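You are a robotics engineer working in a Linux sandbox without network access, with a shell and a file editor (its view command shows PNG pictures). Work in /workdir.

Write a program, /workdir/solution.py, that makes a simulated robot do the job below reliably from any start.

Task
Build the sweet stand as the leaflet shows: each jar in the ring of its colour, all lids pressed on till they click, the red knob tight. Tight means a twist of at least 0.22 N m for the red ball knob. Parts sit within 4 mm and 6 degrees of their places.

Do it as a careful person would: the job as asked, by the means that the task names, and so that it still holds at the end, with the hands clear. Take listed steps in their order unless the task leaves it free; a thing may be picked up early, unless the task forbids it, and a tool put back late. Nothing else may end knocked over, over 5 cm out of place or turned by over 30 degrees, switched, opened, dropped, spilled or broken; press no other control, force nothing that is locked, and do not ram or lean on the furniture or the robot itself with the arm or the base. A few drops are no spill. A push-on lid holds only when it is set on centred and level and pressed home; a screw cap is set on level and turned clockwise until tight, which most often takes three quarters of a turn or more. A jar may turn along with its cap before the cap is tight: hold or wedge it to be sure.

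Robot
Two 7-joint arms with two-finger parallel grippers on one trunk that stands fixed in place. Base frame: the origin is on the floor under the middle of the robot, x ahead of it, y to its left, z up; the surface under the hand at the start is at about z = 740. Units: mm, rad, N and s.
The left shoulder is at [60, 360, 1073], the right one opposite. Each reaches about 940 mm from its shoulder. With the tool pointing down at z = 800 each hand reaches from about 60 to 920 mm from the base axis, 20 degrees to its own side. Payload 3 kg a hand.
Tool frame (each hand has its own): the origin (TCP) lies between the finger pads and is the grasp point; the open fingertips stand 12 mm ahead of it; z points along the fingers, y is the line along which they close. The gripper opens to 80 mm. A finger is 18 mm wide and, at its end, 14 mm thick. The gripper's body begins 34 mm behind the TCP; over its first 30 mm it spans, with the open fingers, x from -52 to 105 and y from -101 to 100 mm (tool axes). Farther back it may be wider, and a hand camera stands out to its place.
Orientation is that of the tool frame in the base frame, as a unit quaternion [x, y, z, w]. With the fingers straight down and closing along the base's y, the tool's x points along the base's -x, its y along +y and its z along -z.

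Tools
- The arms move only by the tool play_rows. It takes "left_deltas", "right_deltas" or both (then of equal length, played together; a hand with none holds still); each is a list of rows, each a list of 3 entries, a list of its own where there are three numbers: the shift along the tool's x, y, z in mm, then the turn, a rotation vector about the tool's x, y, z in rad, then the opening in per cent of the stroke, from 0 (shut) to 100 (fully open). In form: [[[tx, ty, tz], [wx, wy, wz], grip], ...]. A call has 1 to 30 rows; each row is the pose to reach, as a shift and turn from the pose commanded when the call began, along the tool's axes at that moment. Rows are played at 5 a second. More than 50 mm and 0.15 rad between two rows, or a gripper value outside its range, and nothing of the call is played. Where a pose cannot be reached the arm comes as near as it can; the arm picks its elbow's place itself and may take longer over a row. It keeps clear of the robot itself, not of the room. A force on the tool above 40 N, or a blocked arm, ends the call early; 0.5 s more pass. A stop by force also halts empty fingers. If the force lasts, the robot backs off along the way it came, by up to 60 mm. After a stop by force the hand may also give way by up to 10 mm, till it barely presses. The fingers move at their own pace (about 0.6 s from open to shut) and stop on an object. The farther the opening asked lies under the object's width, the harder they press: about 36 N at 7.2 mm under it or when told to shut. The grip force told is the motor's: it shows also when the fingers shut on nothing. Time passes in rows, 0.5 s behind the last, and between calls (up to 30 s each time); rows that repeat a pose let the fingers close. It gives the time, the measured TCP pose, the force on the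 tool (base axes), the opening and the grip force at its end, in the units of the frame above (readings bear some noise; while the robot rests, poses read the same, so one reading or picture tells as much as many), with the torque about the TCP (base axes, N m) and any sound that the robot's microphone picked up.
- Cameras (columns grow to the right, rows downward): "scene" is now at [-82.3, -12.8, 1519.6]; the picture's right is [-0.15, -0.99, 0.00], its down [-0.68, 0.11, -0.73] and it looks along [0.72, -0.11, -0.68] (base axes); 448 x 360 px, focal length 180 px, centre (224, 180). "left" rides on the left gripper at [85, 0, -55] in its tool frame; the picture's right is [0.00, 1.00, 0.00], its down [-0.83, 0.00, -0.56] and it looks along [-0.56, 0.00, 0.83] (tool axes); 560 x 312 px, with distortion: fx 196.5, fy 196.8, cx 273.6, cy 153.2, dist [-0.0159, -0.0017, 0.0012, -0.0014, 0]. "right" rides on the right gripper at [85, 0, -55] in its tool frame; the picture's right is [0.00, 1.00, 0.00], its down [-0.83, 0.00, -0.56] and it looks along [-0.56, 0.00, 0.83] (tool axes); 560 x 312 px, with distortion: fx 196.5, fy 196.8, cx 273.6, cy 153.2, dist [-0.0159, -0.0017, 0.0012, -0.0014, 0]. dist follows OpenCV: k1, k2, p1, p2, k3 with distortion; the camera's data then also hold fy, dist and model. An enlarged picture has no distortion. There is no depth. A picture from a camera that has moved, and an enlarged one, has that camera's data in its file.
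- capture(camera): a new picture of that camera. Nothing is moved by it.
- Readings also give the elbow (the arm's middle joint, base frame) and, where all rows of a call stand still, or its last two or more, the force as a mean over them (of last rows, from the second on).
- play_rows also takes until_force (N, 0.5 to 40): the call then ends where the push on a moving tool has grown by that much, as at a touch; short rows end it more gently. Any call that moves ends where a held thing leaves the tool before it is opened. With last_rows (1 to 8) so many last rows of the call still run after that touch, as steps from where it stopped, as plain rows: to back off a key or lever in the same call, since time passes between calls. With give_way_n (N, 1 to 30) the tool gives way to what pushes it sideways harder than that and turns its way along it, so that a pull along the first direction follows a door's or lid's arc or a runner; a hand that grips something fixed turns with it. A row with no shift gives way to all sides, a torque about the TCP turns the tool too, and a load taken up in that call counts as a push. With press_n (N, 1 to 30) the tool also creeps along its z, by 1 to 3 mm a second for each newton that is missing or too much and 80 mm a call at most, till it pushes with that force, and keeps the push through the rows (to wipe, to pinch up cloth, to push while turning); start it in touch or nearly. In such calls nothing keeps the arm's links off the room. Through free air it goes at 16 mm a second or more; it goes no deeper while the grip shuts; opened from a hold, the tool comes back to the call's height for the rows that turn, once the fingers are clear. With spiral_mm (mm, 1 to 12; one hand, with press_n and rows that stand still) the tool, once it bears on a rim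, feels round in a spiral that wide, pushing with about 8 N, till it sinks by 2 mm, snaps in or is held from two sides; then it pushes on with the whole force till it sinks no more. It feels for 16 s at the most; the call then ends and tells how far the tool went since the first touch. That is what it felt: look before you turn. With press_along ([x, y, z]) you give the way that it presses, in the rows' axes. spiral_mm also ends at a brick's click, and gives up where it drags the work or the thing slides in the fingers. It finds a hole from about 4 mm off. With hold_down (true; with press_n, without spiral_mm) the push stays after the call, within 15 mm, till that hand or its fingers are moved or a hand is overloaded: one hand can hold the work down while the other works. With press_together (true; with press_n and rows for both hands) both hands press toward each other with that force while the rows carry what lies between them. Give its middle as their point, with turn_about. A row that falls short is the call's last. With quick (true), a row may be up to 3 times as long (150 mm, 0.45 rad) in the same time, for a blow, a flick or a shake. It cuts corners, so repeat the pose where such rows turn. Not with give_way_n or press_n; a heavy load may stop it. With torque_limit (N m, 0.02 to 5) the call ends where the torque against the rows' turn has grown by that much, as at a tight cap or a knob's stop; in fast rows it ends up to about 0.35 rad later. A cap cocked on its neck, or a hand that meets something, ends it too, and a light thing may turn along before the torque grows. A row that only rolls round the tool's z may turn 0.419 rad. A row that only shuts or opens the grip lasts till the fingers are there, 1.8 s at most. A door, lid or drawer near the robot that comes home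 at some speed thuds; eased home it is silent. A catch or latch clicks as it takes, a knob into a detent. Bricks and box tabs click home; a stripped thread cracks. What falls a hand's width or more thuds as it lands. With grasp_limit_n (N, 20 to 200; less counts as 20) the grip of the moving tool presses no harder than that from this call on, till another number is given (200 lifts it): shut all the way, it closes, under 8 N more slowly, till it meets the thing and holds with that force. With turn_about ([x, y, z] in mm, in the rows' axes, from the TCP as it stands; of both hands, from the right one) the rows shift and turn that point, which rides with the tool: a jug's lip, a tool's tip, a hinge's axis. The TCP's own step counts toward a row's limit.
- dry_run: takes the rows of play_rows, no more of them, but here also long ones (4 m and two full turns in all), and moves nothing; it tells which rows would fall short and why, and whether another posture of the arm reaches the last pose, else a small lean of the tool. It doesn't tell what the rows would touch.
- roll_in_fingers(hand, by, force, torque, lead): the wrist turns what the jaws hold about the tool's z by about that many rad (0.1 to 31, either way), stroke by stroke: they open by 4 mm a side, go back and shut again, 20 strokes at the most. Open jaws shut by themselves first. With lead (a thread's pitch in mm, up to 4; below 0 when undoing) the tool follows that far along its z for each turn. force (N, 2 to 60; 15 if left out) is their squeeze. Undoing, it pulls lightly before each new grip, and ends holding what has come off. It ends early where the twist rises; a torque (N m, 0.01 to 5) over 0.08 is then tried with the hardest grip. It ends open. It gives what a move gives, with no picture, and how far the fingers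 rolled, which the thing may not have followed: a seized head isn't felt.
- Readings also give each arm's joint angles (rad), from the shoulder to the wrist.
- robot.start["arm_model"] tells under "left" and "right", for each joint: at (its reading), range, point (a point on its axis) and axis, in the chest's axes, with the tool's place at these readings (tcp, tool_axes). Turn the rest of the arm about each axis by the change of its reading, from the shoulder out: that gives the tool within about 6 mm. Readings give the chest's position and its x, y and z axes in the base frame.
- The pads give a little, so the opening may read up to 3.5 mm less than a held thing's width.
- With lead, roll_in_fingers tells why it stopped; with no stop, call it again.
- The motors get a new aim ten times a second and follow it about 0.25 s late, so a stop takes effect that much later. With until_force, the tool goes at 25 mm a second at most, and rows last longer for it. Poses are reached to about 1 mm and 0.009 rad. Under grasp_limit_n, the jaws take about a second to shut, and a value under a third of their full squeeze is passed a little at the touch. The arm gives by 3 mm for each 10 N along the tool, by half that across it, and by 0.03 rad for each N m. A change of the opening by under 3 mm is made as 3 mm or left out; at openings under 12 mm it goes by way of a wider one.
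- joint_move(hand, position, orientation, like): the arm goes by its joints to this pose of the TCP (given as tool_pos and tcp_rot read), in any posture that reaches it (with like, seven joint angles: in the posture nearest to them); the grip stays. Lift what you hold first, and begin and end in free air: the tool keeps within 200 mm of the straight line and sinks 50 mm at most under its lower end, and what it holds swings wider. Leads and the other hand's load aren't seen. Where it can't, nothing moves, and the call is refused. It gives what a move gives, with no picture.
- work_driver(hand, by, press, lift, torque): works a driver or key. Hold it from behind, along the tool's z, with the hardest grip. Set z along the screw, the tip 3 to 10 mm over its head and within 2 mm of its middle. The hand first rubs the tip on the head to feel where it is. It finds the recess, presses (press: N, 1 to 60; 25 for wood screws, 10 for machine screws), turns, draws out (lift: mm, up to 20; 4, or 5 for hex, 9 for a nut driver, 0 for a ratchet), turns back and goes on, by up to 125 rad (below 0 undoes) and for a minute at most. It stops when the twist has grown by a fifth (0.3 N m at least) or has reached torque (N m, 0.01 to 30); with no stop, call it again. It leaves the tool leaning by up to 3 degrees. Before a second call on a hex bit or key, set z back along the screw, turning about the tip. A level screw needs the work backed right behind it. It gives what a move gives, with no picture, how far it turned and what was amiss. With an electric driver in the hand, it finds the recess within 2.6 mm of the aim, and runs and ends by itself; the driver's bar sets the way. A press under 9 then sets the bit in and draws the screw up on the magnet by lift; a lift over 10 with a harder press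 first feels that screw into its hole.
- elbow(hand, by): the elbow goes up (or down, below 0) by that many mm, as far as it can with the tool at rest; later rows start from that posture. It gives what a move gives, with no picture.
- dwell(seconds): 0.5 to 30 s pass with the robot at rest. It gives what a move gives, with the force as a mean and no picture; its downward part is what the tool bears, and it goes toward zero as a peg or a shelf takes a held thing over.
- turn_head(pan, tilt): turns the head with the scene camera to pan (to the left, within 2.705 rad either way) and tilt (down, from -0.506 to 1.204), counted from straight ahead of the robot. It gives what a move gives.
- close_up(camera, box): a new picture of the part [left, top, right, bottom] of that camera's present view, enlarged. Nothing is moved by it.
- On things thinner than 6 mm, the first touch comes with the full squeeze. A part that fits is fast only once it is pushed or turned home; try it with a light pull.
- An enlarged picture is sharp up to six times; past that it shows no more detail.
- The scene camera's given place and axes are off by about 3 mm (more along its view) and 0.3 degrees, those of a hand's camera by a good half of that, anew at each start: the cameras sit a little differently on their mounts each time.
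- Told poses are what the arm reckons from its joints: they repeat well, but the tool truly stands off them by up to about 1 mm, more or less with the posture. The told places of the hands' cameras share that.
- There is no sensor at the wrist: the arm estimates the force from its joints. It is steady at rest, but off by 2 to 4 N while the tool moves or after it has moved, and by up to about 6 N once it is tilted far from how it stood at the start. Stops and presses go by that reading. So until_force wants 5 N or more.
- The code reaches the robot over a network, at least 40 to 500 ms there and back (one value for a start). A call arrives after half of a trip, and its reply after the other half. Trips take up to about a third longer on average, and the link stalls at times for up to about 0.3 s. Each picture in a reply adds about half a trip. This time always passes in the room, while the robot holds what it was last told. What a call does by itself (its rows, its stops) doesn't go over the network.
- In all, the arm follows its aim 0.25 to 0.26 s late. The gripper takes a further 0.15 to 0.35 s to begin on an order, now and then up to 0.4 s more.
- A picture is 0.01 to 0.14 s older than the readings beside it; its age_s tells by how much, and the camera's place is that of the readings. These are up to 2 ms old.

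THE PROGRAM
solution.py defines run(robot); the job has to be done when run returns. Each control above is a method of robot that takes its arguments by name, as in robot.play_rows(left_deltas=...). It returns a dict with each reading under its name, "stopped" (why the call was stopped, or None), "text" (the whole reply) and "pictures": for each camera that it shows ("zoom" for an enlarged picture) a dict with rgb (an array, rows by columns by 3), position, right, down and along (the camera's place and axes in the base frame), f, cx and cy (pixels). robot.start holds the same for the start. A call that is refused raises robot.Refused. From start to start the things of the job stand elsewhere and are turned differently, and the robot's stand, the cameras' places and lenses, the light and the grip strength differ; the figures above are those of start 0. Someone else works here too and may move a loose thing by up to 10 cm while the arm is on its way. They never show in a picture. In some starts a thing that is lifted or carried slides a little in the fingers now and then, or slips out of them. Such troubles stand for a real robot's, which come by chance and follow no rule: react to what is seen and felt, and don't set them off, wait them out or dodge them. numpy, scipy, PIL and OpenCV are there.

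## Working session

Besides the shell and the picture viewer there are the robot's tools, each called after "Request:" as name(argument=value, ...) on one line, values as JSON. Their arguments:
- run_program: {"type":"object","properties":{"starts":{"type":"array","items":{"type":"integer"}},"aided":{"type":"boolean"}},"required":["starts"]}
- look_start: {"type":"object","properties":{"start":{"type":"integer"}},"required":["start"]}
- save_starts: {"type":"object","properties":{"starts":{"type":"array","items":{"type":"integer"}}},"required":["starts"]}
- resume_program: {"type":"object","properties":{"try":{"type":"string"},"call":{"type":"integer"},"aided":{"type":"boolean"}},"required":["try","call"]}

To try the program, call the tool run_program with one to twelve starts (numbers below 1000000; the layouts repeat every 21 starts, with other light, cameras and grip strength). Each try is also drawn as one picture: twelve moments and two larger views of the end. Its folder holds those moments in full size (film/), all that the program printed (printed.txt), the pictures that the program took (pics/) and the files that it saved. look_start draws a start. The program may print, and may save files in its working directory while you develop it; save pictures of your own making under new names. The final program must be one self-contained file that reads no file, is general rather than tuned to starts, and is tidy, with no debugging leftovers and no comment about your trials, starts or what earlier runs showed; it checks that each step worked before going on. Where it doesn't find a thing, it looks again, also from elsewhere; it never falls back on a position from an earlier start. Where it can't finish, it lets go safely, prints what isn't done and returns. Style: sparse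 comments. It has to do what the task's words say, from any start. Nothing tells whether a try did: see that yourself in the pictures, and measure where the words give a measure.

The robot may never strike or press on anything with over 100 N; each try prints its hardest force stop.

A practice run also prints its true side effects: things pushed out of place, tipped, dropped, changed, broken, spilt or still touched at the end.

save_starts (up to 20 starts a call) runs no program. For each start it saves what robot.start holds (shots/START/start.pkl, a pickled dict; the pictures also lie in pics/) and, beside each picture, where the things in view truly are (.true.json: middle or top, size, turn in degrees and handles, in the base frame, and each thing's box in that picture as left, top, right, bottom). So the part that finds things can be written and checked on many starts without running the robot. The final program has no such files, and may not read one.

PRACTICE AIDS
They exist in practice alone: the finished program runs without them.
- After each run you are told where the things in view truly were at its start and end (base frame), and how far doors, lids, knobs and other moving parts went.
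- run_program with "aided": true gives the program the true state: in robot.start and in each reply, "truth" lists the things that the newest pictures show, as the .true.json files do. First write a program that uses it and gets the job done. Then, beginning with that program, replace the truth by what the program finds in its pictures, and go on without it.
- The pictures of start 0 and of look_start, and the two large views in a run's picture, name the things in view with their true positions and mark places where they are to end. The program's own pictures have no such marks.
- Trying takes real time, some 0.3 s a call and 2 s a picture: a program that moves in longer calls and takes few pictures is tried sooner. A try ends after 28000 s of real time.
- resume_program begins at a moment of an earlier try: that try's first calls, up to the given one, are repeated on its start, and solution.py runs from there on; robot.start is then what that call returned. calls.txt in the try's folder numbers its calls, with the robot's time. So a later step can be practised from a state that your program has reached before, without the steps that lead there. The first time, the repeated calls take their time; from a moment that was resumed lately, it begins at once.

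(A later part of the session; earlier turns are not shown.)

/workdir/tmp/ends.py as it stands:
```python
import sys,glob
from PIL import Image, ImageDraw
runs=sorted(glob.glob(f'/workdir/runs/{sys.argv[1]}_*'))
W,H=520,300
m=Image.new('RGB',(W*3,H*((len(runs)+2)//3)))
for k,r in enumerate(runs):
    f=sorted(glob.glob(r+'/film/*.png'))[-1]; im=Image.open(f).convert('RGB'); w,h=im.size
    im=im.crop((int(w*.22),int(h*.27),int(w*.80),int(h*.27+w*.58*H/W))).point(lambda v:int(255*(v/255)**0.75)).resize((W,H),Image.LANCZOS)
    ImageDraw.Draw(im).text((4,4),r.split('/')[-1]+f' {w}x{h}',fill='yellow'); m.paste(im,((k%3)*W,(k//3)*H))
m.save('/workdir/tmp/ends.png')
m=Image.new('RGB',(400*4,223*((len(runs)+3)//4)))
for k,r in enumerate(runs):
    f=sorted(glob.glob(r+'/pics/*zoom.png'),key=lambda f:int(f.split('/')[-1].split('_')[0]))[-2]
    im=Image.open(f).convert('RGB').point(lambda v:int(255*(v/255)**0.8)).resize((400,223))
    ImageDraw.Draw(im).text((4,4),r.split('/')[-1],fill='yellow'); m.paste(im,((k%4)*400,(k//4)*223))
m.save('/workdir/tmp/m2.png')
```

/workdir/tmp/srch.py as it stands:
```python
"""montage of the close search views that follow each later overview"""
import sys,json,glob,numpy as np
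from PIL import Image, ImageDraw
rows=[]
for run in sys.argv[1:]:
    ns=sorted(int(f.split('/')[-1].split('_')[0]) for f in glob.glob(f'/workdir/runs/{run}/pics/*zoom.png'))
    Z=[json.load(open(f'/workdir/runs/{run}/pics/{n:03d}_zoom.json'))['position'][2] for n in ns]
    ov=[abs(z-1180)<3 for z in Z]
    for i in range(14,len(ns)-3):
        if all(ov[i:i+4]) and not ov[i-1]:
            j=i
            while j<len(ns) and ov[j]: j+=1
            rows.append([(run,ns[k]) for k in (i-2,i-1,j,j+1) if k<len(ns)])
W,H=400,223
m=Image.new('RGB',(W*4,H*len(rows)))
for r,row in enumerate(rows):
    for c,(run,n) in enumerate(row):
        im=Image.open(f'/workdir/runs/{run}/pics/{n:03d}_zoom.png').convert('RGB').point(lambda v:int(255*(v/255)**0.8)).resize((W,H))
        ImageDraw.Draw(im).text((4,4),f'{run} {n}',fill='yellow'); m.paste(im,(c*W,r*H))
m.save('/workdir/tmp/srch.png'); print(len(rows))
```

View /workdir/tmp/ends.png

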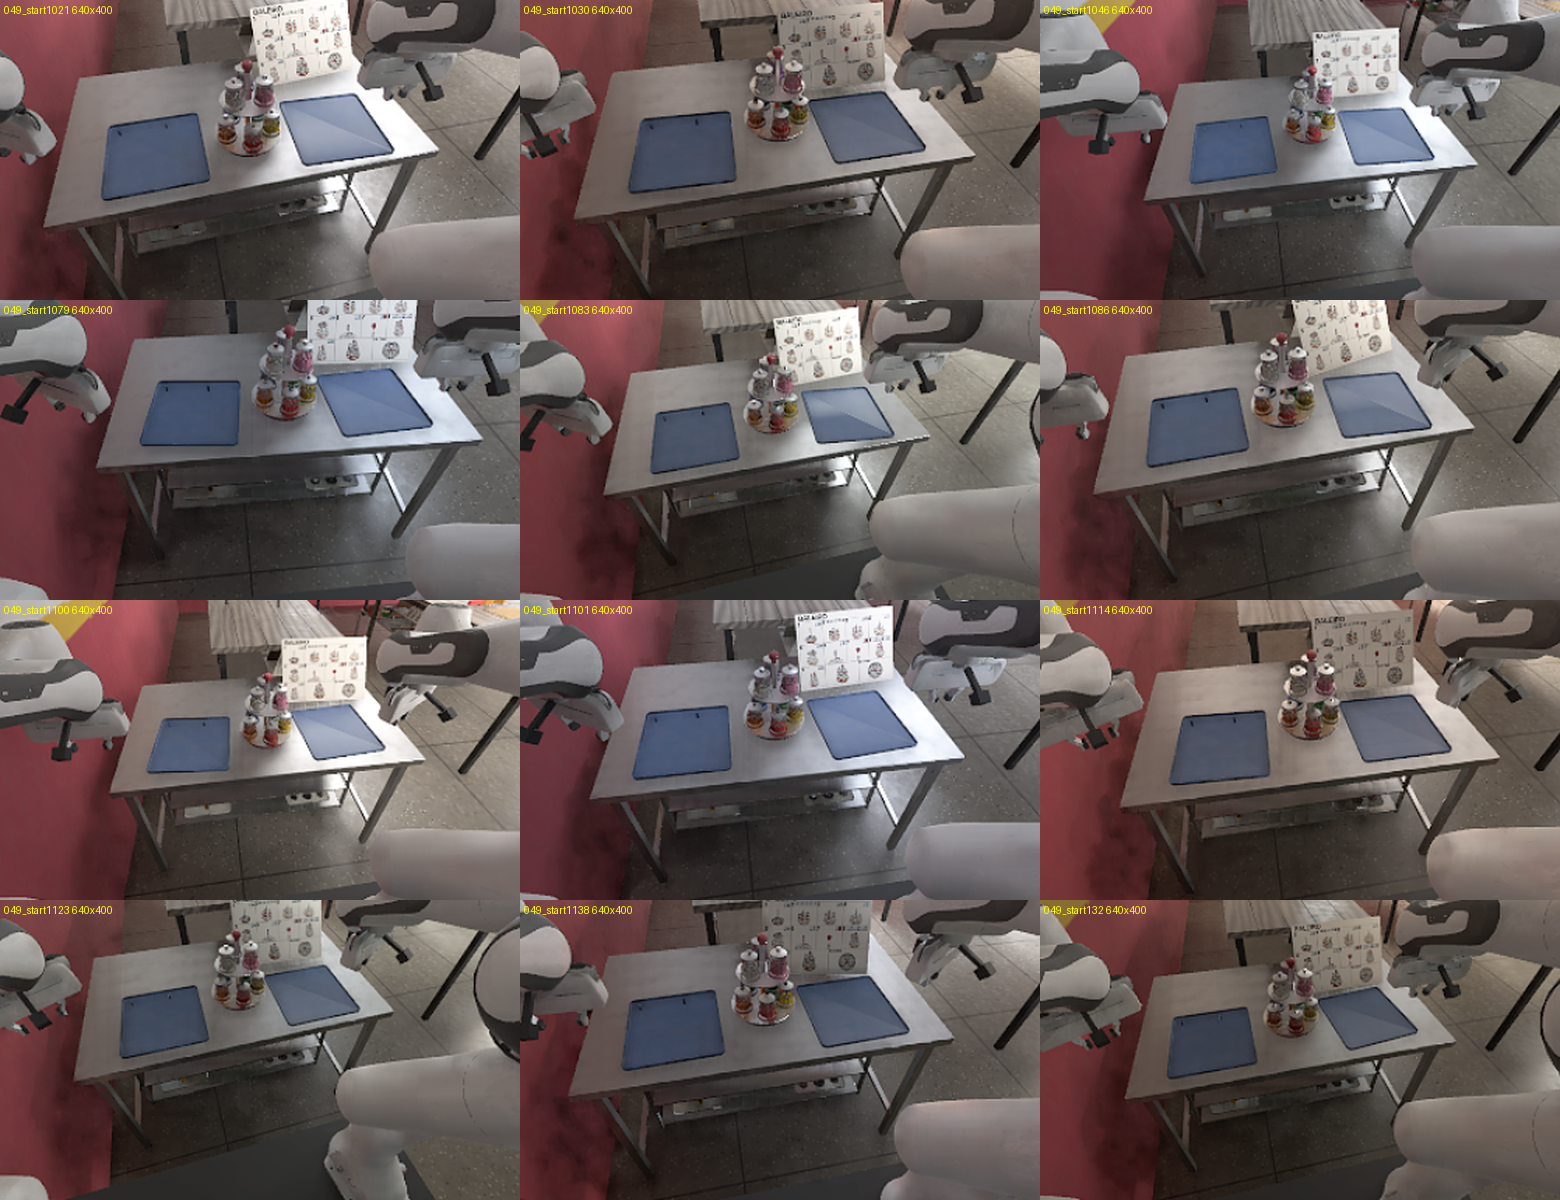

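Request:
run_program(starts=[133,134,137,140,142,144,145,146,147,149,150,152], aided=false)

```text
start 133: the program ran to its end; ended at 1178 s after 572 calls; force stops 0; side effects: none; picture: runs/050_start133/film.png
truly, at the start (base frame, mm): sweet stand base middle [757.0, -191.0, 874.0], turned -86.0 degrees; red sweet jar middle [717.0, 147.0, 781.0], turned 107.0 degrees; yellow sweet jar middle [560.0, -94.0, 777.0], turned -6.0 degrees; green sweet jar middle [716.0, -5.0, 781.0], turned 12.0 degrees; blue sweet jar middle [591.0, 203.0, 781.0], turned 9.0 degrees; orange sweet jar middle [606.0, -4.0, 781.0], turned 88.0 degrees; pink sweet jar middle [716.0, 71.0, 781.0], turned -175.0 degrees; purple sweet jar middle [621.0, 103.0, 781.0], turned 99.0 degrees; white sweet jar middle [718.0, 223.0, 781.0], turned 175.0 degrees; long spacer sleeve middle [828.0, 222.0, 806.0], turned 0.0 degrees; short spacer sleeve middle [826.0, 17.0, 774.0], turned 123.0 degrees; upper tier middle [778.0, -571.0, 764.0], turned -91.0 degrees; jar lid middle [581.0, -286.0, 754.0], turned 22.0 degrees; jar lid middle [680.0, -398.0, 758.0], turned -1.0 degrees; jar lid middle [760.0, -400.0, 758.0], turned -1.0 degrees; jar lid middle [840.0, -402.0, 758.0], turned -1.0 degrees
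truly, at the end (base frame, mm): sweet stand base middle [757.0, -191.0, 874.0], turned -86.0 degrees; red sweet jar middle [682.0, -196.0, 813.0], turned 52.0 degrees; yellow sweet jar middle [739.0, -264.0, 813.0], turned 3.0 degrees; green sweet jar middle [822.0, -231.0, 813.0], turned -13.0 degrees; blue sweet jar middle [816.0, -141.0, 813.0], turned -136.0 degrees; orange sweet jar middle [729.0, -119.0, 813.0], turned -13.0 degrees; pink sweet jar middle [735.0, -236.0, 943.0], turned -145.0 degrees; purple sweet jar middle [809.0, -186.0, 943.0], turned 106.0 degrees; white sweet jar middle [729.0, -146.0, 943.0], turned 85.0 degrees; long spacer sleeve middle [757.0, -190.0, 838.0], turned -60.0 degrees; short spacer sleeve middle [757.0, -190.0, 971.0], turned 106.0 degrees; upper tier middle [757.0, -190.0, 921.0], turned -86.0 degrees; jar lid middle [735.0, -236.0, 986.0], turned 67.0 degrees; jar lid middle [816.0, -141.0, 856.0], turned -127.0 degrees; jar lid middle [739.0, -264.0, 856.0], turned -27.0 degrees; jar lid middle [822.0, -231.0, 856.0], turned 3.0 degrees
The stand is built.

start 134: the program ran to its end; ended at 1398 s after 684 calls; force stops 0; side effects: none; picture: runs/050_start134/film.png
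truly, at the start (base frame, mm): sweet stand base middle [789.0, -195.0, 874.0], turned -86.0 degrees; red sweet jar middle [797.0, 145.0, 781.0], turned 178.0 degrees; yellow sweet jar middle [662.0, 86.0, 781.0], turned 21.0 degrees; green sweet jar middle [764.0, 1.0, 781.0], turned 8.0 degrees; blue sweet jar middle [675.0, 238.0, 781.0], turned 7.0 degrees; orange sweet jar middle [655.0, 11.0, 781.0], turned 83.0 degrees; pink sweet jar middle [771.0, 76.0, 781.0], turned -180.0 degrees; purple sweet jar middle [668.0, 162.0, 781.0], turned -118.0 degrees; white sweet jar middle [785.0, 228.0, 781.0], turned 170.0 degrees; long spacer sleeve middle [894.0, 218.0, 806.0], turned -5.0 degrees; short spacer sleeve middle [886.0, 129.0, 774.0], turned 168.0 degrees; upper tier middle [838.0, -555.0, 764.0], turned -86.0 degrees; jar lid middle [607.0, -236.0, 754.0], turned -24.0 degrees; jar lid middle [725.0, -391.0, 758.0], turned 4.0 degrees; jar lid middle [805.0, -386.0, 758.0], turned 4.0 degrees; jar lid middle [873.0, -420.0, 758.0], turned 1.0 degrees
truly, at the end (base frame, mm): sweet stand base middle [790.0, -195.0, 874.0], turned -85.0 degrees; red sweet jar middle [715.0, -202.0, 813.0], turned 152.0 degrees; yellow sweet jar middle [772.0, -270.0, 813.0], turned 6.0 degrees; green sweet jar middle [856.0, -235.0, 813.0], turned -22.0 degrees; blue sweet jar middle [848.0, -145.0, 813.0], turned -108.0 degrees; orange sweet jar middle [761.0, -125.0, 813.0], turned -17.0 degrees; pink sweet jar middle [768.0, -241.0, 943.0], turned 155.0 degrees; purple sweet jar middle [842.0, -190.0, 943.0], turned -157.0 degrees; white sweet jar middle [761.0, -153.0, 943.0], turned 84.0 degrees; long spacer sleeve middle [789.0, -195.0, 838.0], turned -49.0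 degrees; short spacer sleeve middle [790.0, -195.0, 971.0], turned 157.0 degrees; upper tier middle [789.0, -195.0, 921.0], turned -86.0 degrees; jar lid middle [768.0, -241.0, 986.0], turned 25.0 degrees; jar lid middle [848.0, -145.0, 856.0], turned -71.0 degrees; jar lid middle [772.0, -270.0, 856.0], turned -16.0 degrees; jar lid middle [856.0, -235.0, 856.0], turned 66.0 degrees
setback: the green jar slipped out
The stand is built.

start 137: the program ran to its end; ended at 1495 s after 764 calls; force stops 0; side effects: none; picture: runs/050_start137/film.png
truly, at the start (base frame, mm): sweet stand base middle [728.0, -202.0, 874.0], turned -97.0 degrees; red sweet jar middle [804.0, 141.0, 781.0], turned 36.0 degrees; yellow sweet jar middle [602.0, 67.0, 781.0], turned 28.0 degrees; green sweet jar middle [715.0, -4.0, 781.0], turned 15.0 degrees; blue sweet jar middle [595.0, 219.0, 781.0], turned 15.0 degrees; orange sweet jar middle [605.0, -9.0, 781.0], turned 91.0 degrees; pink sweet jar middle [712.0, 72.0, 781.0], turned -172.0 degrees; purple sweet jar middle [599.0, 143.0, 781.0], turned -110.0 degrees; white sweet jar middle [705.0, 224.0, 781.0], turned 178.0 degrees; long spacer sleeve middle [815.0, 228.0, 806.0], turned 2.0 degrees; short spacer sleeve middle [822.0, 76.0, 774.0], turned 2.0 degrees; upper tier middle [780.0, -567.0, 764.0], turned -91.0 degrees; jar lid middle [590.0, -398.0, 758.0], turned -70.0 degrees; jar lid middle [680.0, -394.0, 758.0], turned -1.0 degrees; jar lid middle [760.0, -395.0, 758.0], turned -1.0 degrees; jar lid middle [840.0, -396.0, 758.0], turned -1.0 degrees
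truly, at the end (base frame, mm): sweet stand base middle [728.0, -202.0, 874.0], turned -97.0 degrees; red sweet jar middle [654.0, -192.0, 813.0], turned 86.0 degrees; yellow sweet jar middle [697.0, -271.0, 813.0], turned -66.0 degrees; green sweet jar middle [785.0, -254.0, 813.0], turned -25.0 degrees; blue sweet jar middle [796.0, -166.0, 813.0], turned -140.0 degrees; orange sweet jar middle [715.0, -127.0, 813.0], turned -21.0 degrees; pink sweet jar middle [698.0, -243.0, 943.0], turned -152.0 degrees; purple sweet jar middle [781.0, -209.0, 943.0], turned 115.0 degrees; white sweet jar middle [709.0, -155.0, 943.0], turned 78.0 degrees; long spacer sleeve middle [728.0, -202.0, 838.0], turned 7.0 degrees; short spacer sleeve middle [728.0, -203.0, 971.0], turned -7.0 degrees; upper tier middle [728.0, -202.0, 921.0], turned -97.0 degrees; jar lid middle [698.0, -243.0, 986.0], turned -19.0 degrees; jar lid middle [796.0, -166.0, 856.0], turned -121.0 degrees; jar lid middle [697.0, -271.0, 856.0], turned 59.0 degrees; jar lid middle [785.0, -254.0, 856.0], turned -1.0 degrees
setback: the red jar slipped out
setback: the orange jar slipped out
The stand is built.

start 140: the program ran to its end; ended at 1164 s after 613 calls; force stops 0; side effects: none; picture: runs/050_start140/film.png
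truly, at the start (base frame, mm): sweet stand base middle [725.0, -195.0, 874.0], turned -88.0 degrees; red sweet jar middle [721.0, 139.0, 781.0], turned 103.0 degrees; yellow sweet jar middle [606.0, 71.0, 781.0], turned 22.0 degrees; green sweet jar middle [710.0, -13.0, 781.0], turned 9.0 degrees; blue sweet jar middle [617.0, 223.0, 781.0], turned 8.0 degrees; orange sweet jar middle [601.0, -5.0, 781.0], turned 84.0 degrees; pink sweet jar middle [716.0, 63.0, 781.0], turned -179.0 degrees; purple sweet jar middle [612.0, 147.0, 781.0], turned -116.0 degrees; white sweet jar middle [727.0, 215.0, 781.0], turned 171.0 degrees; long spacer sleeve middle [836.0, 207.0, 806.0], turned -4.0 degrees; short spacer sleeve middle [842.0, 120.0, 774.0], turned 140.0 degrees; upper tier middle [758.0, -566.0, 764.0], turned -90.0 degrees; jar lid middle [554.0, -244.0, 754.0], turned -42.0 degrees; jar lid middle [655.0, -395.0, 758.0], turned 0.0 degrees; jar lid middle [721.0, -386.0, 758.0], turned 85.0 degrees; jar lid middle [815.0, -394.0, 758.0], turned 0.0 degrees
truly, at the end (base frame, mm): sweet stand base middle [725.0, -195.0, 874.0], turned -88.0 degrees; red sweet jar middle [650.0, -197.0, 813.0], turned 54.0 degrees; yellow sweet jar middle [705.0, -268.0, 813.0], turned 7.0 degrees; green sweet jar middle [789.0, -238.0, 813.0], turned -16.0 degrees; blue sweet jar middle [786.0, -148.0, 813.0], turned -127.0 degrees; orange sweet jar middle [701.0, -124.0, 813.0], turned -15.0 degrees; pink sweet jar middle [702.0, -240.0, 943.0], turned -154.0 degrees; purple sweet jar middle [778.0, -193.0, 943.0], turned -76.0 degrees; white sweet jar middle [698.0, -152.0, 943.0], turned 87.0 degrees; long spacer sleeve middle [725.0, -195.0, 838.0], turned -59.0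 degrees; short spacer sleeve middle [725.0, -195.0, 971.0], turned 169.0 degrees; upper tier middle [725.0, -195.0, 921.0], turned -88.0 degrees; jar lid middle [702.0, -240.0, 986.0], turned -28.0 degrees; jar lid middle [786.0, -148.0, 856.0], turned -99.0 degrees; jar lid middle [705.0, -268.0, 856.0], turned 76.0 degrees; jar lid middle [789.0, -238.0, 856.0], turned 10.0 degrees
The stand is built.

start 142: the program ran to its end; ended at 1075 s after 616 calls; force stops 0; side effects: none; picture: runs/050_start142/film.png
truly, at the start (base frame, mm): sweet stand base middle [732.0, -215.0, 874.0], turned -90.0 degrees; red sweet jar middle [724.0, 138.0, 781.0], turned 105.0 degrees; yellow sweet jar middle [611.0, 67.0, 781.0], turned 24.0 degrees; green sweet jar middle [824.0, -4.0, 781.0], turned 102.0 degrees; blue sweet jar middle [617.0, 218.0, 781.0], turned 10.0 degrees; orange sweet jar middle [609.0, -9.0, 781.0], turned 86.0 degrees; pink sweet jar middle [738.0, 54.0, 781.0], turned 157.0 degrees; purple sweet jar middle [614.0, 142.0, 781.0], turned -114.0 degrees; white sweet jar middle [727.0, 214.0, 781.0], turned 173.0 degrees; long spacer sleeve middle [837.0, 210.0, 806.0], turned -2.0 degrees; short spacer sleeve middle [801.0, 109.0, 774.0], turned 73.0 degrees; upper tier middle [777.0, -557.0, 764.0], turned -90.0 degrees; jar lid middle [545.0, -239.0, 754.0], turned 13.0 degrees; jar lid middle [675.0, -386.0, 758.0], turned 0.0 degrees; jar lid middle [755.0, -386.0, 758.0], turned 0.0 degrees; jar lid middle [823.0, -375.0, 758.0], turned 89.0 degrees
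truly, at the end (base frame, mm): sweet stand base middle [732.0, -215.0, 874.0], turned -90.0 degrees; red sweet jar middle [657.0, -216.0, 813.0], turned 51.0 degrees; yellow sweet jar middle [710.0, -288.0, 813.0], turned -2.0 degrees; green sweet jar middle [795.0, -259.0, 813.0], turned 177.0 degrees; blue sweet jar middle [794.0, -169.0, 813.0], turned -129.0 degrees; orange sweet jar middle [709.0, -143.0, 813.0], turned -14.0 degrees; pink sweet jar middle [708.0, -260.0, 943.0], turned -176.0 degrees; purple sweet jar middle [785.0, -215.0, 943.0], turned -140.0 degrees; white sweet jar middle [707.0, -171.0, 943.0], turned 74.0 degrees; long spacer sleeve middle [732.0, -216.0, 838.0], turned -58.0 degrees; short spacer sleeve middle [732.0, -216.0, 971.0], turned 24.0 degrees; upper tier middle [732.0, -216.0, 921.0], turned -90.0 degrees; jar lid middle [708.0, -260.0, 986.0], turned 28.0 degrees; jar lid middle [794.0, -169.0, 856.0], turned -35.0 degrees; jar lid middle [710.0, -288.0, 856.0], turned -35.0 degrees; jar lid middle [795.0, -259.0, 856.0], turned 113.0 degrees
The stand is built.

start 144: the program ran to its end; ended at 1175 s after 622 calls; force stops 0; side effects: none; picture: runs/050_start144/film.png
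truly, at the start (base frame, mm): sweet stand base middle [758.0, -164.0, 874.0], turned -89.0 degrees; red sweet jar middle [715.0, 188.0, 781.0], turned 108.0 degrees; yellow sweet jar middle [605.0, 112.0, 781.0], turned 26.0 degrees; green sweet jar middle [715.0, 36.0, 781.0], turned 13.0 degrees; blue sweet jar middle [605.0, 264.0, 781.0], turned 12.0 degrees; orange sweet jar middle [550.0, -224.0, 777.0], turned -79.0 degrees; pink sweet jar middle [715.0, 112.0, 781.0], turned -175.0 degrees; purple sweet jar middle [605.0, 188.0, 781.0], turned -112.0 degrees; white sweet jar middle [715.0, 264.0, 781.0], turned 176.0 degrees; long spacer sleeve middle [825.0, 264.0, 806.0], turned 0.0 degrees; short spacer sleeve middle [810.0, 184.0, 774.0], turned 68.0 degrees; upper tier middle [760.0, -508.0, 764.0], turned -90.0 degrees; jar lid middle [577.0, -337.0, 758.0], turned 0.0 degrees; jar lid middle [657.0, -337.0, 758.0], turned 0.0 degrees; jar lid middle [737.0, -337.0, 758.0], turned 0.0 degrees; jar lid middle [817.0, -336.0, 758.0], turned 0.0 degrees
truly, at the end (base frame, mm): sweet stand base middle [758.0, -164.0, 874.0], turned -88.0 degrees; red sweet jar middle [683.0, -165.0, 813.0], turned 53.0 degrees; yellow sweet jar middle [737.0, -236.0, 813.0], turned -1.0 degrees; green sweet jar middle [822.0, -207.0, 813.0], turned 28.0 degrees; blue sweet jar middle [819.0, -118.0, 813.0], turned -167.0 degrees; orange sweet jar middle [734.0, -93.0, 813.0], turned -159.0 degrees; pink sweet jar middle [733.0, -208.0, 943.0], turned -154.0 degrees; purple sweet jar middle [810.0, -162.0, 943.0], turned -176.0 degrees; white sweet jar middle [732.0, -118.0, 943.0], turned 70.0 degrees; long spacer sleeve middle [758.0, -164.0, 838.0], turned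 -49.0 degrees; short spacer sleeve middle [759.0, -164.0, 971.0], turned 26.0 degrees; upper tier middle [758.0, -163.0, 921.0], turned -89.0 degrees; jar lid middle [733.0, -208.0, 986.0], turned 24.0 degrees; jar lid middle [683.0, -165.0, 856.0], turned -5.0 degrees; jar lid middle [737.0, -236.0, 856.0], turned -14.0 degrees; jar lid middle [822.0, -207.0, 856.0], turned 35.0 degrees
The stand is built.

start 145: the program ran to its end; ended at 1196 s after 625 calls; force stops 0; side effects: none; picture: runs/050_start145/film.png
truly, at the start (base frame, mm): sweet stand base middle [773.0, -209.0, 874.0], turned -92.0 degrees; red sweet jar middle [776.0, 137.0, 781.0], turned 102.0 degrees; yellow sweet jar middle [659.0, 72.0, 781.0], turned 20.0 degrees; green sweet jar middle [761.0, -14.0, 781.0], turned 7.0 degrees; blue sweet jar middle [674.0, 224.0, 781.0], turned 7.0 degrees; orange sweet jar middle [652.0, -3.0, 781.0], turned 83.0 degrees; pink sweet jar middle [769.0, 62.0, 781.0], turned 180.0 degrees; purple sweet jar middle [667.0, 148.0, 781.0], turned -118.0 degrees; white sweet jar middle [783.0, 213.0, 781.0], turned 170.0 degrees; long spacer sleeve middle [893.0, 202.0, 806.0], turned -6.0 degrees; short spacer sleeve middle [833.0, 20.0, 774.0], turned -92.0 degrees; upper tier middle [809.0, -575.0, 764.0], turned -91.0 degrees; jar lid middle [602.0, -305.0, 754.0], turned 91.0 degrees; jar lid middle [709.0, -402.0, 758.0], turned -1.0 degrees; jar lid middle [789.0, -403.0, 758.0], turned -1.0 degrees; jar lid middle [869.0, -405.0, 758.0], turned -1.0 degrees
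truly, at the end (base frame, mm): sweet stand base middle [773.0, -209.0, 874.0], turned -92.0 degrees; red sweet jar middle [698.0, -206.0, 813.0], turned 67.0 degrees; yellow sweet jar middle [749.0, -280.0, 813.0], turned 0.0 degrees; green sweet jar middle [834.0, -254.0, 813.0], turned -18.0 degrees; blue sweet jar middle [837.0, -165.0, 813.0], turned -113.0 degrees; orange sweet jar middle [753.0, -135.0, 813.0], turned -22.0 degrees; pink sweet jar middle [746.0, -253.0, 943.0], turned -151.0 degrees; purple sweet jar middle [826.0, -210.0, 943.0], turned 117.0 degrees; white sweet jar middle [749.0, -164.0, 943.0], turned 60.0 degrees; long spacer sleeve middle [773.0, -209.0, 838.0], turned -66.0 degrees; short spacer sleeve middle [773.0, -209.0, 971.0], turned -155.0 degrees; upper tier middle [773.0, -209.0, 921.0], turned -91.0 degrees; jar lid middle [746.0, -253.0, 986.0], turned 136.0 degrees; jar lid middle [837.0, -165.0, 856.0], turned -151.0 degrees; jar lid middle [749.0, -280.0, 856.0], turned -30.0 degrees; jar lid middle [834.0, -254.0, 856.0], turned 94.0 degrees
The stand is built.

start 146: the program ran to its end; ended at 1368 s after 663 calls; force stops 0; side effects: none; picture: runs/050_start146/film.png
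truly, at the start (base frame, mm): sweet stand base middle [786.0, -209.0, 874.0], turned -92.0 degrees; red sweet jar middle [783.0, 147.0, 781.0], turned 10.0 degrees; yellow sweet jar middle [656.0, 69.0, 781.0], turned 26.0 degrees; green sweet jar middle [766.0, -7.0, 781.0], turned 13.0 degrees; blue sweet jar middle [637.0, 174.0, 781.0], turned 76.0 degrees; orange sweet jar middle [656.0, -7.0, 781.0], turned 88.0 degrees; pink sweet jar middle [766.0, 69.0, 781.0], turned -175.0 degrees; purple sweet jar middle [870.0, 156.0, 781.0], turned -146.0 degrees; white sweet jar middle [767.0, 221.0, 781.0], turned 175.0 degrees; long spacer sleeve middle [876.0, 221.0, 806.0], turned 0.0 degrees; short spacer sleeve middle [696.0, 156.0, 774.0], turned 155.0 degrees; upper tier middle [822.0, -569.0, 764.0], turned -88.0 degrees; jar lid middle [634.0, -404.0, 758.0], turned 2.0 degrees; jar lid middle [621.0, -287.0, 754.0], turned 164.0 degrees; jar lid middle [798.0, -430.0, 758.0], turned 54.0 degrees; jar lid middle [880.0, -415.0, 758.0], turned 32.0 degrees
truly, at the end (base frame, mm): sweet stand base middle [786.0, -209.0, 874.0], turned -92.0 degrees; red sweet jar middle [711.0, -206.0, 813.0], turned -25.0 degrees; yellow sweet jar middle [761.0, -280.0, 813.0], turned 1.0 degrees; green sweet jar middle [847.0, -255.0, 813.0], turned -17.0 degrees; blue sweet jar middle [849.0, -165.0, 813.0], turned -9.0 degrees; orange sweet jar middle [766.0, -135.0, 813.0], turned -41.0 degrees; pink sweet jar middle [759.0, -253.0, 943.0], turned -174.0 degrees; purple sweet jar middle [838.0, -210.0, 943.0], turned 129.0 degrees; white sweet jar middle [762.0, -163.0, 943.0], turned 66.0 degrees; long spacer sleeve middle [786.0, -209.0, 838.0], turned -49.0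 degrees; short spacer sleeve middle [786.0, -208.0, 971.0], turned 116.0 degrees; upper tier middle [785.0, -209.0, 921.0], turned -92.0 degrees; jar lid middle [762.0, -163.0, 986.0], turned -22.0 degrees; jar lid middle [759.0, -253.0, 986.0], turned 178.0 degrees; jar lid middle [761.0, -280.0, 856.0], turned 110.0 degrees; jar lid middle [847.0, -255.0, 856.0], turned 123.0 degrees
The stand is built.

start 147: the program ran to its end; ended at 1218 s after 664 calls; force stops 0; side effects: none; picture: runs/050_start147/film.png
truly, at the start (base frame, mm): sweet stand base middle [752.0, -142.0, 874.0], turned -90.0 degrees; red sweet jar middle [712.0, 181.0, 781.0], turned 108.0 degrees; yellow sweet jar middle [603.0, 104.0, 781.0], turned 27.0 degrees; green sweet jar middle [713.0, 29.0, 781.0], turned 13.0 degrees; blue sweet jar middle [601.0, 256.0, 781.0], turned 13.0 degrees; orange sweet jar middle [603.0, 28.0, 781.0], turned 89.0 degrees; pink sweet jar middle [713.0, 105.0, 781.0], turned -174.0 degrees; purple sweet jar middle [602.0, 180.0, 781.0], turned -112.0 degrees; white sweet jar middle [711.0, 257.0, 781.0], turned 176.0 degrees; long spacer sleeve middle [821.0, 258.0, 806.0], turned 0.0 degrees; short spacer sleeve middle [801.0, 138.0, 774.0], turned -143.0 degrees; upper tier middle [759.0, -513.0, 764.0], turned -90.0 degrees; jar lid middle [596.0, -193.0, 754.0], turned 94.0 degrees; jar lid middle [597.0, -339.0, 758.0], turned -96.0 degrees; jar lid middle [737.0, -342.0, 758.0], turned 0.0 degrees; jar lid middle [825.0, -385.0, 758.0], turned -86.0 degrees
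truly, at the end (base frame, mm): sweet stand base middle [752.0, -142.0, 874.0], turned -90.0 degrees; red sweet jar middle [677.0, -141.0, 813.0], turned 53.0 degrees; yellow sweet jar middle [730.0, -213.0, 813.0], turned 1.0 degrees; green sweet jar middle [815.0, -186.0, 813.0], turned 3.0 degrees; blue sweet jar middle [814.0, -97.0, 813.0], turned -172.0 degrees; orange sweet jar middle [729.0, -69.0, 813.0], turned -15.0 degrees; pink sweet jar middle [727.0, -187.0, 943.0], turned -149.0 degrees; purple sweet jar middle [804.0, -141.0, 943.0], turned 119.0 degrees; white sweet jar middle [728.0, -97.0, 943.0], turned 77.0 degrees; long spacer sleeve middle [752.0, -142.0, 838.0], turned -59.0 degrees; short spacer sleeve middle [752.0, -141.0, 971.0], turned -169.0 degrees; upper tier middle [752.0, -142.0, 921.0], turned -90.0 degrees; jar lid middle [729.0, -69.0, 856.0], turned 68.0 degrees; jar lid middle [804.0, -141.0, 986.0], turned -71.0 degrees; jar lid middle [730.0, -213.0, 856.0], turned -5.0 degrees; jar lid middle [815.0, -186.0, 856.0], turned -76.0 degrees
setback: the white jar is not where it was
The stand is built.

start 149: the program ran to its end; ended at 1105 s after 602 calls; force stops 0; side effects: none; picture: runs/050_start149/film.png
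truly, at the start (base frame, mm): sweet stand base middle [723.0, -204.0, 874.0], turned -91.0 degrees; red sweet jar middle [820.0, 140.0, 781.0], turned 105.0 degrees; yellow sweet jar middle [611.0, 70.0, 781.0], turned 24.0 degrees; green sweet jar middle [719.0, -9.0, 781.0], turned 11.0 degrees; blue sweet jar middle [616.0, 222.0, 781.0], turned 11.0 degrees; orange sweet jar middle [609.0, -6.0, 781.0], turned 87.0 degrees; pink sweet jar middle [693.0, 119.0, 781.0], turned -174.0 degrees; purple sweet jar middle [614.0, 146.0, 781.0], turned -114.0 degrees; white sweet jar middle [726.0, 219.0, 781.0], turned 174.0 degrees; long spacer sleeve middle [836.0, 216.0, 806.0], turned -2.0 degrees; short spacer sleeve middle [789.0, 66.0, 774.0], turned -152.0 degrees; upper tier middle [774.0, -569.0, 764.0], turned -94.0 degrees; jar lid middle [561.0, -131.0, 754.0], turned 91.0 degrees; jar lid middle [643.0, -387.0, 758.0], turned -113.0 degrees; jar lid middle [764.0, -397.0, 758.0], turned -4.0 degrees; jar lid middle [844.0, -402.0, 758.0], turned -4.0 degrees
truly, at the end (base frame, mm): sweet stand base middle [723.0, -204.0, 874.0], turned -91.0 degrees; red sweet jar middle [648.0, -202.0, 813.0], turned 45.0 degrees; yellow sweet jar middle [699.0, -276.0, 813.0], turned -1.0 degrees; green sweet jar middle [784.0, -249.0, 813.0], turned -24.0 degrees; blue sweet jar middle [785.0, -160.0, 813.0], turned -124.0 degrees; orange sweet jar middle [702.0, -131.0, 813.0], turned -18.0 degrees; pink sweet jar middle [697.0, -247.0, 943.0], turned -149.0 degrees; purple sweet jar middle [775.0, -203.0, 943.0], turned -9.0 degrees; white sweet jar middle [699.0, -158.0, 943.0], turned 74.0 degrees; long spacer sleeve middle [723.0, -204.0, 838.0], turned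 8.0 degrees; short spacer sleeve middle [724.0, -204.0, 971.0], turned -165.0 degrees; upper tier middle [723.0, -203.0, 921.0], turned -91.0 degrees; jar lid middle [699.0, -158.0, 986.0], turned 51.0 degrees; jar lid middle [702.0, -131.0, 856.0], turned -68.0 degrees; jar lid middle [699.0, -276.0, 856.0], turned 56.0 degrees; jar lid middle [784.0, -249.0, 856.0], turned -5.0 degrees
The stand is built.

start 150: the program ran to its end; ended at 1364 s after 645 calls; force stops 0; side effects: none; picture: runs/050_start150/film.png
truly, at the start (base frame, mm): sweet stand base middle [750.0, -199.0, 874.0], turned -95.0 degrees; red sweet jar middle [726.0, 152.0, 781.0], turned 104.0 degrees; yellow sweet jar middle [611.0, 83.0, 781.0], turned 23.0 degrees; green sweet jar middle [717.0, 0.0, 781.0], turned 9.0 degrees; blue sweet jar middle [620.0, 235.0, 781.0], turned 9.0 degrees; orange sweet jar middle [607.0, 7.0, 781.0], turned 85.0 degrees; pink sweet jar middle [721.0, 76.0, 781.0], turned -178.0 degrees; purple sweet jar middle [616.0, 159.0, 781.0], turned -116.0 degrees; white sweet jar middle [730.0, 228.0, 781.0], turned 172.0 degrees; long spacer sleeve middle [840.0, 221.0, 806.0], turned -3.0 degrees; short spacer sleeve middle [797.0, 178.0, 774.0], turned -121.0 degrees; upper tier middle [779.0, -559.0, 764.0], turned -89.0 degrees; jar lid middle [555.0, -249.0, 754.0], turned 142.0 degrees; jar lid middle [673.0, -390.0, 758.0], turned 1.0 degrees; jar lid middle [750.0, -413.0, 758.0], turned -83.0 degrees; jar lid middle [833.0, -387.0, 758.0], turned 1.0 degrees
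truly, at the end (base frame, mm): sweet stand base middle [750.0, -199.0, 874.0], turned -95.0 degrees; red sweet jar middle [675.0, -192.0, 813.0], turned 49.0 degrees; yellow sweet jar middle [721.0, -269.0, 813.0], turned -2.0 degrees; green sweet jar middle [808.0, -249.0, 813.0], turned -25.0 degrees; blue sweet jar middle [816.0, -160.0, 813.0], turned -86.0 degrees; orange sweet jar middle [734.0, -125.0, 813.0], turned -25.0 degrees; pink sweet jar middle [721.0, -242.0, 943.0], turned -158.0 degrees; purple sweet jar middle [802.0, -204.0, 943.0], turned -75.0 degrees; white sweet jar middle [729.0, -152.0, 943.0], turned 62.0 degrees; long spacer sleeve middle [750.0, -200.0, 838.0], turned 11.0 degrees; short spacer sleeve middle [750.0, -200.0, 971.0], turned -160.0 degrees; upper tier middle [750.0, -199.0, 921.0], turned -95.0 degrees; jar lid middle [721.0, -242.0, 986.0], turned 157.0 degrees; jar lid middle [816.0, -160.0, 856.0], turned -99.0 degrees; jar lid middle [721.0, -269.0, 856.0], turned -28.0 degrees; jar lid middle [808.0, -249.0, 856.0], turned 22.0 degrees
setback: the blue jar is not where it was
The stand is built.

start 152: the program ran to its end; ended at 1398 s after 758 calls; force stops 0; side effects: none; picture: runs/050_start152/film.png
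truly, at the start (base frame, mm): sweet stand base middle [732.0, -143.0, 874.0], turned -92.0 degrees; red sweet jar middle [689.0, 259.0, 781.0], turned 29.0 degrees; yellow sweet jar middle [605.0, 112.0, 781.0], turned 26.0 degrees; green sweet jar middle [715.0, 36.0, 781.0], turned 13.0 degrees; blue sweet jar middle [605.0, 264.0, 781.0], turned 12.0 degrees; orange sweet jar middle [605.0, 36.0, 781.0], turned 89.0 degrees; pink sweet jar middle [686.0, 161.0, 781.0], turned 12.0 degrees; purple sweet jar middle [605.0, 188.0, 781.0], turned -112.0 degrees; white sweet jar middle [792.0, 201.0, 781.0], turned 5.0 degrees; long spacer sleeve middle [825.0, 264.0, 806.0], turned 0.0 degrees; short spacer sleeve middle [787.0, 130.0, 774.0], turned 97.0 degrees; upper tier middle [760.0, -510.0, 764.0], turned -89.0 degrees; jar lid middle [574.0, -195.0, 754.0], turned -94.0 degrees; jar lid middle [600.0, -347.0, 758.0], turned 99.0 degrees; jar lid middle [734.0, -340.0, 758.0], turned 1.0 degrees; jar lid middle [814.0, -338.0, 758.0], turned 1.0 degrees
truly, at the end (base frame, mm): sweet stand base middle [732.0, -143.0, 874.0], turned -92.0 degrees; red sweet jar middle [657.0, -140.0, 813.0], turned -5.0 degrees; yellow sweet jar middle [707.0, -215.0, 813.0], turned -8.0 degrees; green sweet jar middle [793.0, -189.0, 813.0], turned -22.0 degrees; blue sweet jar middle [795.0, -99.0, 813.0], turned -123.0 degrees; orange sweet jar middle [711.0, -69.0, 813.0], turned -18.0 degrees; pink sweet jar middle [705.0, -186.0, 943.0], turned 32.0 degrees; purple sweet jar middle [785.0, -145.0, 943.0], turned -107.0 degrees; white sweet jar middle [707.0, -97.0, 943.0], turned -99.0 degrees; long spacer sleeve middle [732.0, -143.0, 838.0], turned -64.0 degrees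; short spacer sleeve middle [732.0, -143.0, 971.0], turned 79.0 degrees; upper tier middle [732.0, -143.0, 921.0], turned -92.0 degrees; jar lid middle [785.0, -145.0, 986.0], turned 47.0 degrees; jar lid middle [707.0, -97.0, 986.0], turned 49.0 degrees; jar lid middle [707.0, -215.0, 856.0], turned -18.0 degrees; jar lid middle [793.0, -189.0, 856.0], turned 12.0 degrees
setback: the upper tier is off its place
setback: the white jar slipped out
The stand is built.
```

```bash
cd /workdir; cmp solution.py tmp/solution_v10.py && cmp solution.py runs/050_start152/solution.py && echo same; python3 tmp/chk.py <<'E'
133 757 -191 -86 682 -196 739 -264 822 -231 816 -141 729 -119 735 -236 809 -186 729 -146 757 -190 757 -190 757 -190 -86
134 790 -195 -85 715 -202 772 -270 856 -235 848 -145 761 -125 768 -241 842 -190 761 -153 789 -195 790 -195 789 -195 -86
137 728 -202 -97 654 -192 697 -271 785 -254 796 -166 715 -127 698 -243 781 -209 709 -155 728 -202 728 -203 728 -202 -97
140 725 -195 -88 650 -197 705 -268 789 -238 786 -148 701 -124 702 -240 778 -193 698 -152 725 -195 725 -195 725 -195 -88
142 732 -215 -90 657 -216 710 -288 795 -259 794 -169 709 -143 708 -260 785 -215 707 -171 732 -216 732 -216 732 -216 -90
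144 758 -164 -88 683 -165 737 -236 822 -207 819 -118 734 -93 733 -208 810 -162 732 -118 758 -164 759 -164 758 -163 -89
145 773 -209 -92 698 -206 749 -280 834 -254 837 -165 753 -135 746 -253 826 -210 749 -164 773 -209 773 -209 773 -209 -91
146 786 -209 -92 711 -206 761 -280 847 -255 849 -165 766 -135 759 -253 838 -210 762 -163 786 -209 786 -208 785 -209 -92
147 752 -142 -90 677 -141 730 -213 815 -186 814 -97 729 -69 727 -187 804 -141 728 -97 752 -142 752 -141 752 -142 -90
149 723 -204 -91 648 -202 699 -276 784 -249 785 -160 702 -131 697 -247 775 -203 699 -158 723 -204 724 -204 723 -203 -91
150 750 -199 -95 675 -192 721 -269 808 -249 816 -160 734 -125 721 -242 802 -204 729 -152 750 -200 750 -200 750 -199 -95
152 732 -143 -92 657 -140 707 -215 793 -189 795 -99 711 -69 705 -186 785 -145 707 -97 732 -143 732 -143 732 -143 -92
E
python3 tmp/ends.py 050; python3 tmp/srch.py 050_start152 050_start134 050_start137
```

```text
same
133 worst offset 2.2 mm tier turn 0.0
134 worst offset 1.3 mm tier turn -1.0
137 worst offset 1.7 mm tier turn 0.0
140 worst offset 2.0 mm tier turn 0.0
142 worst offset 2.0 mm tier turn 0.0
144 worst offset 2.5 mm tier turn -1.0
145 worst offset 2.1 mm tier turn 1.0
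146 worst offset 1.5 mm tier turn 0.0
147 worst offset 2.0 mm tier turn 0.0
149 worst offset 1.9 mm tier turn 0.0
150 worst offset 1.1 mm tier turn 0.0
152 worst offset 1.5 mm tier turn 0.0
4
```

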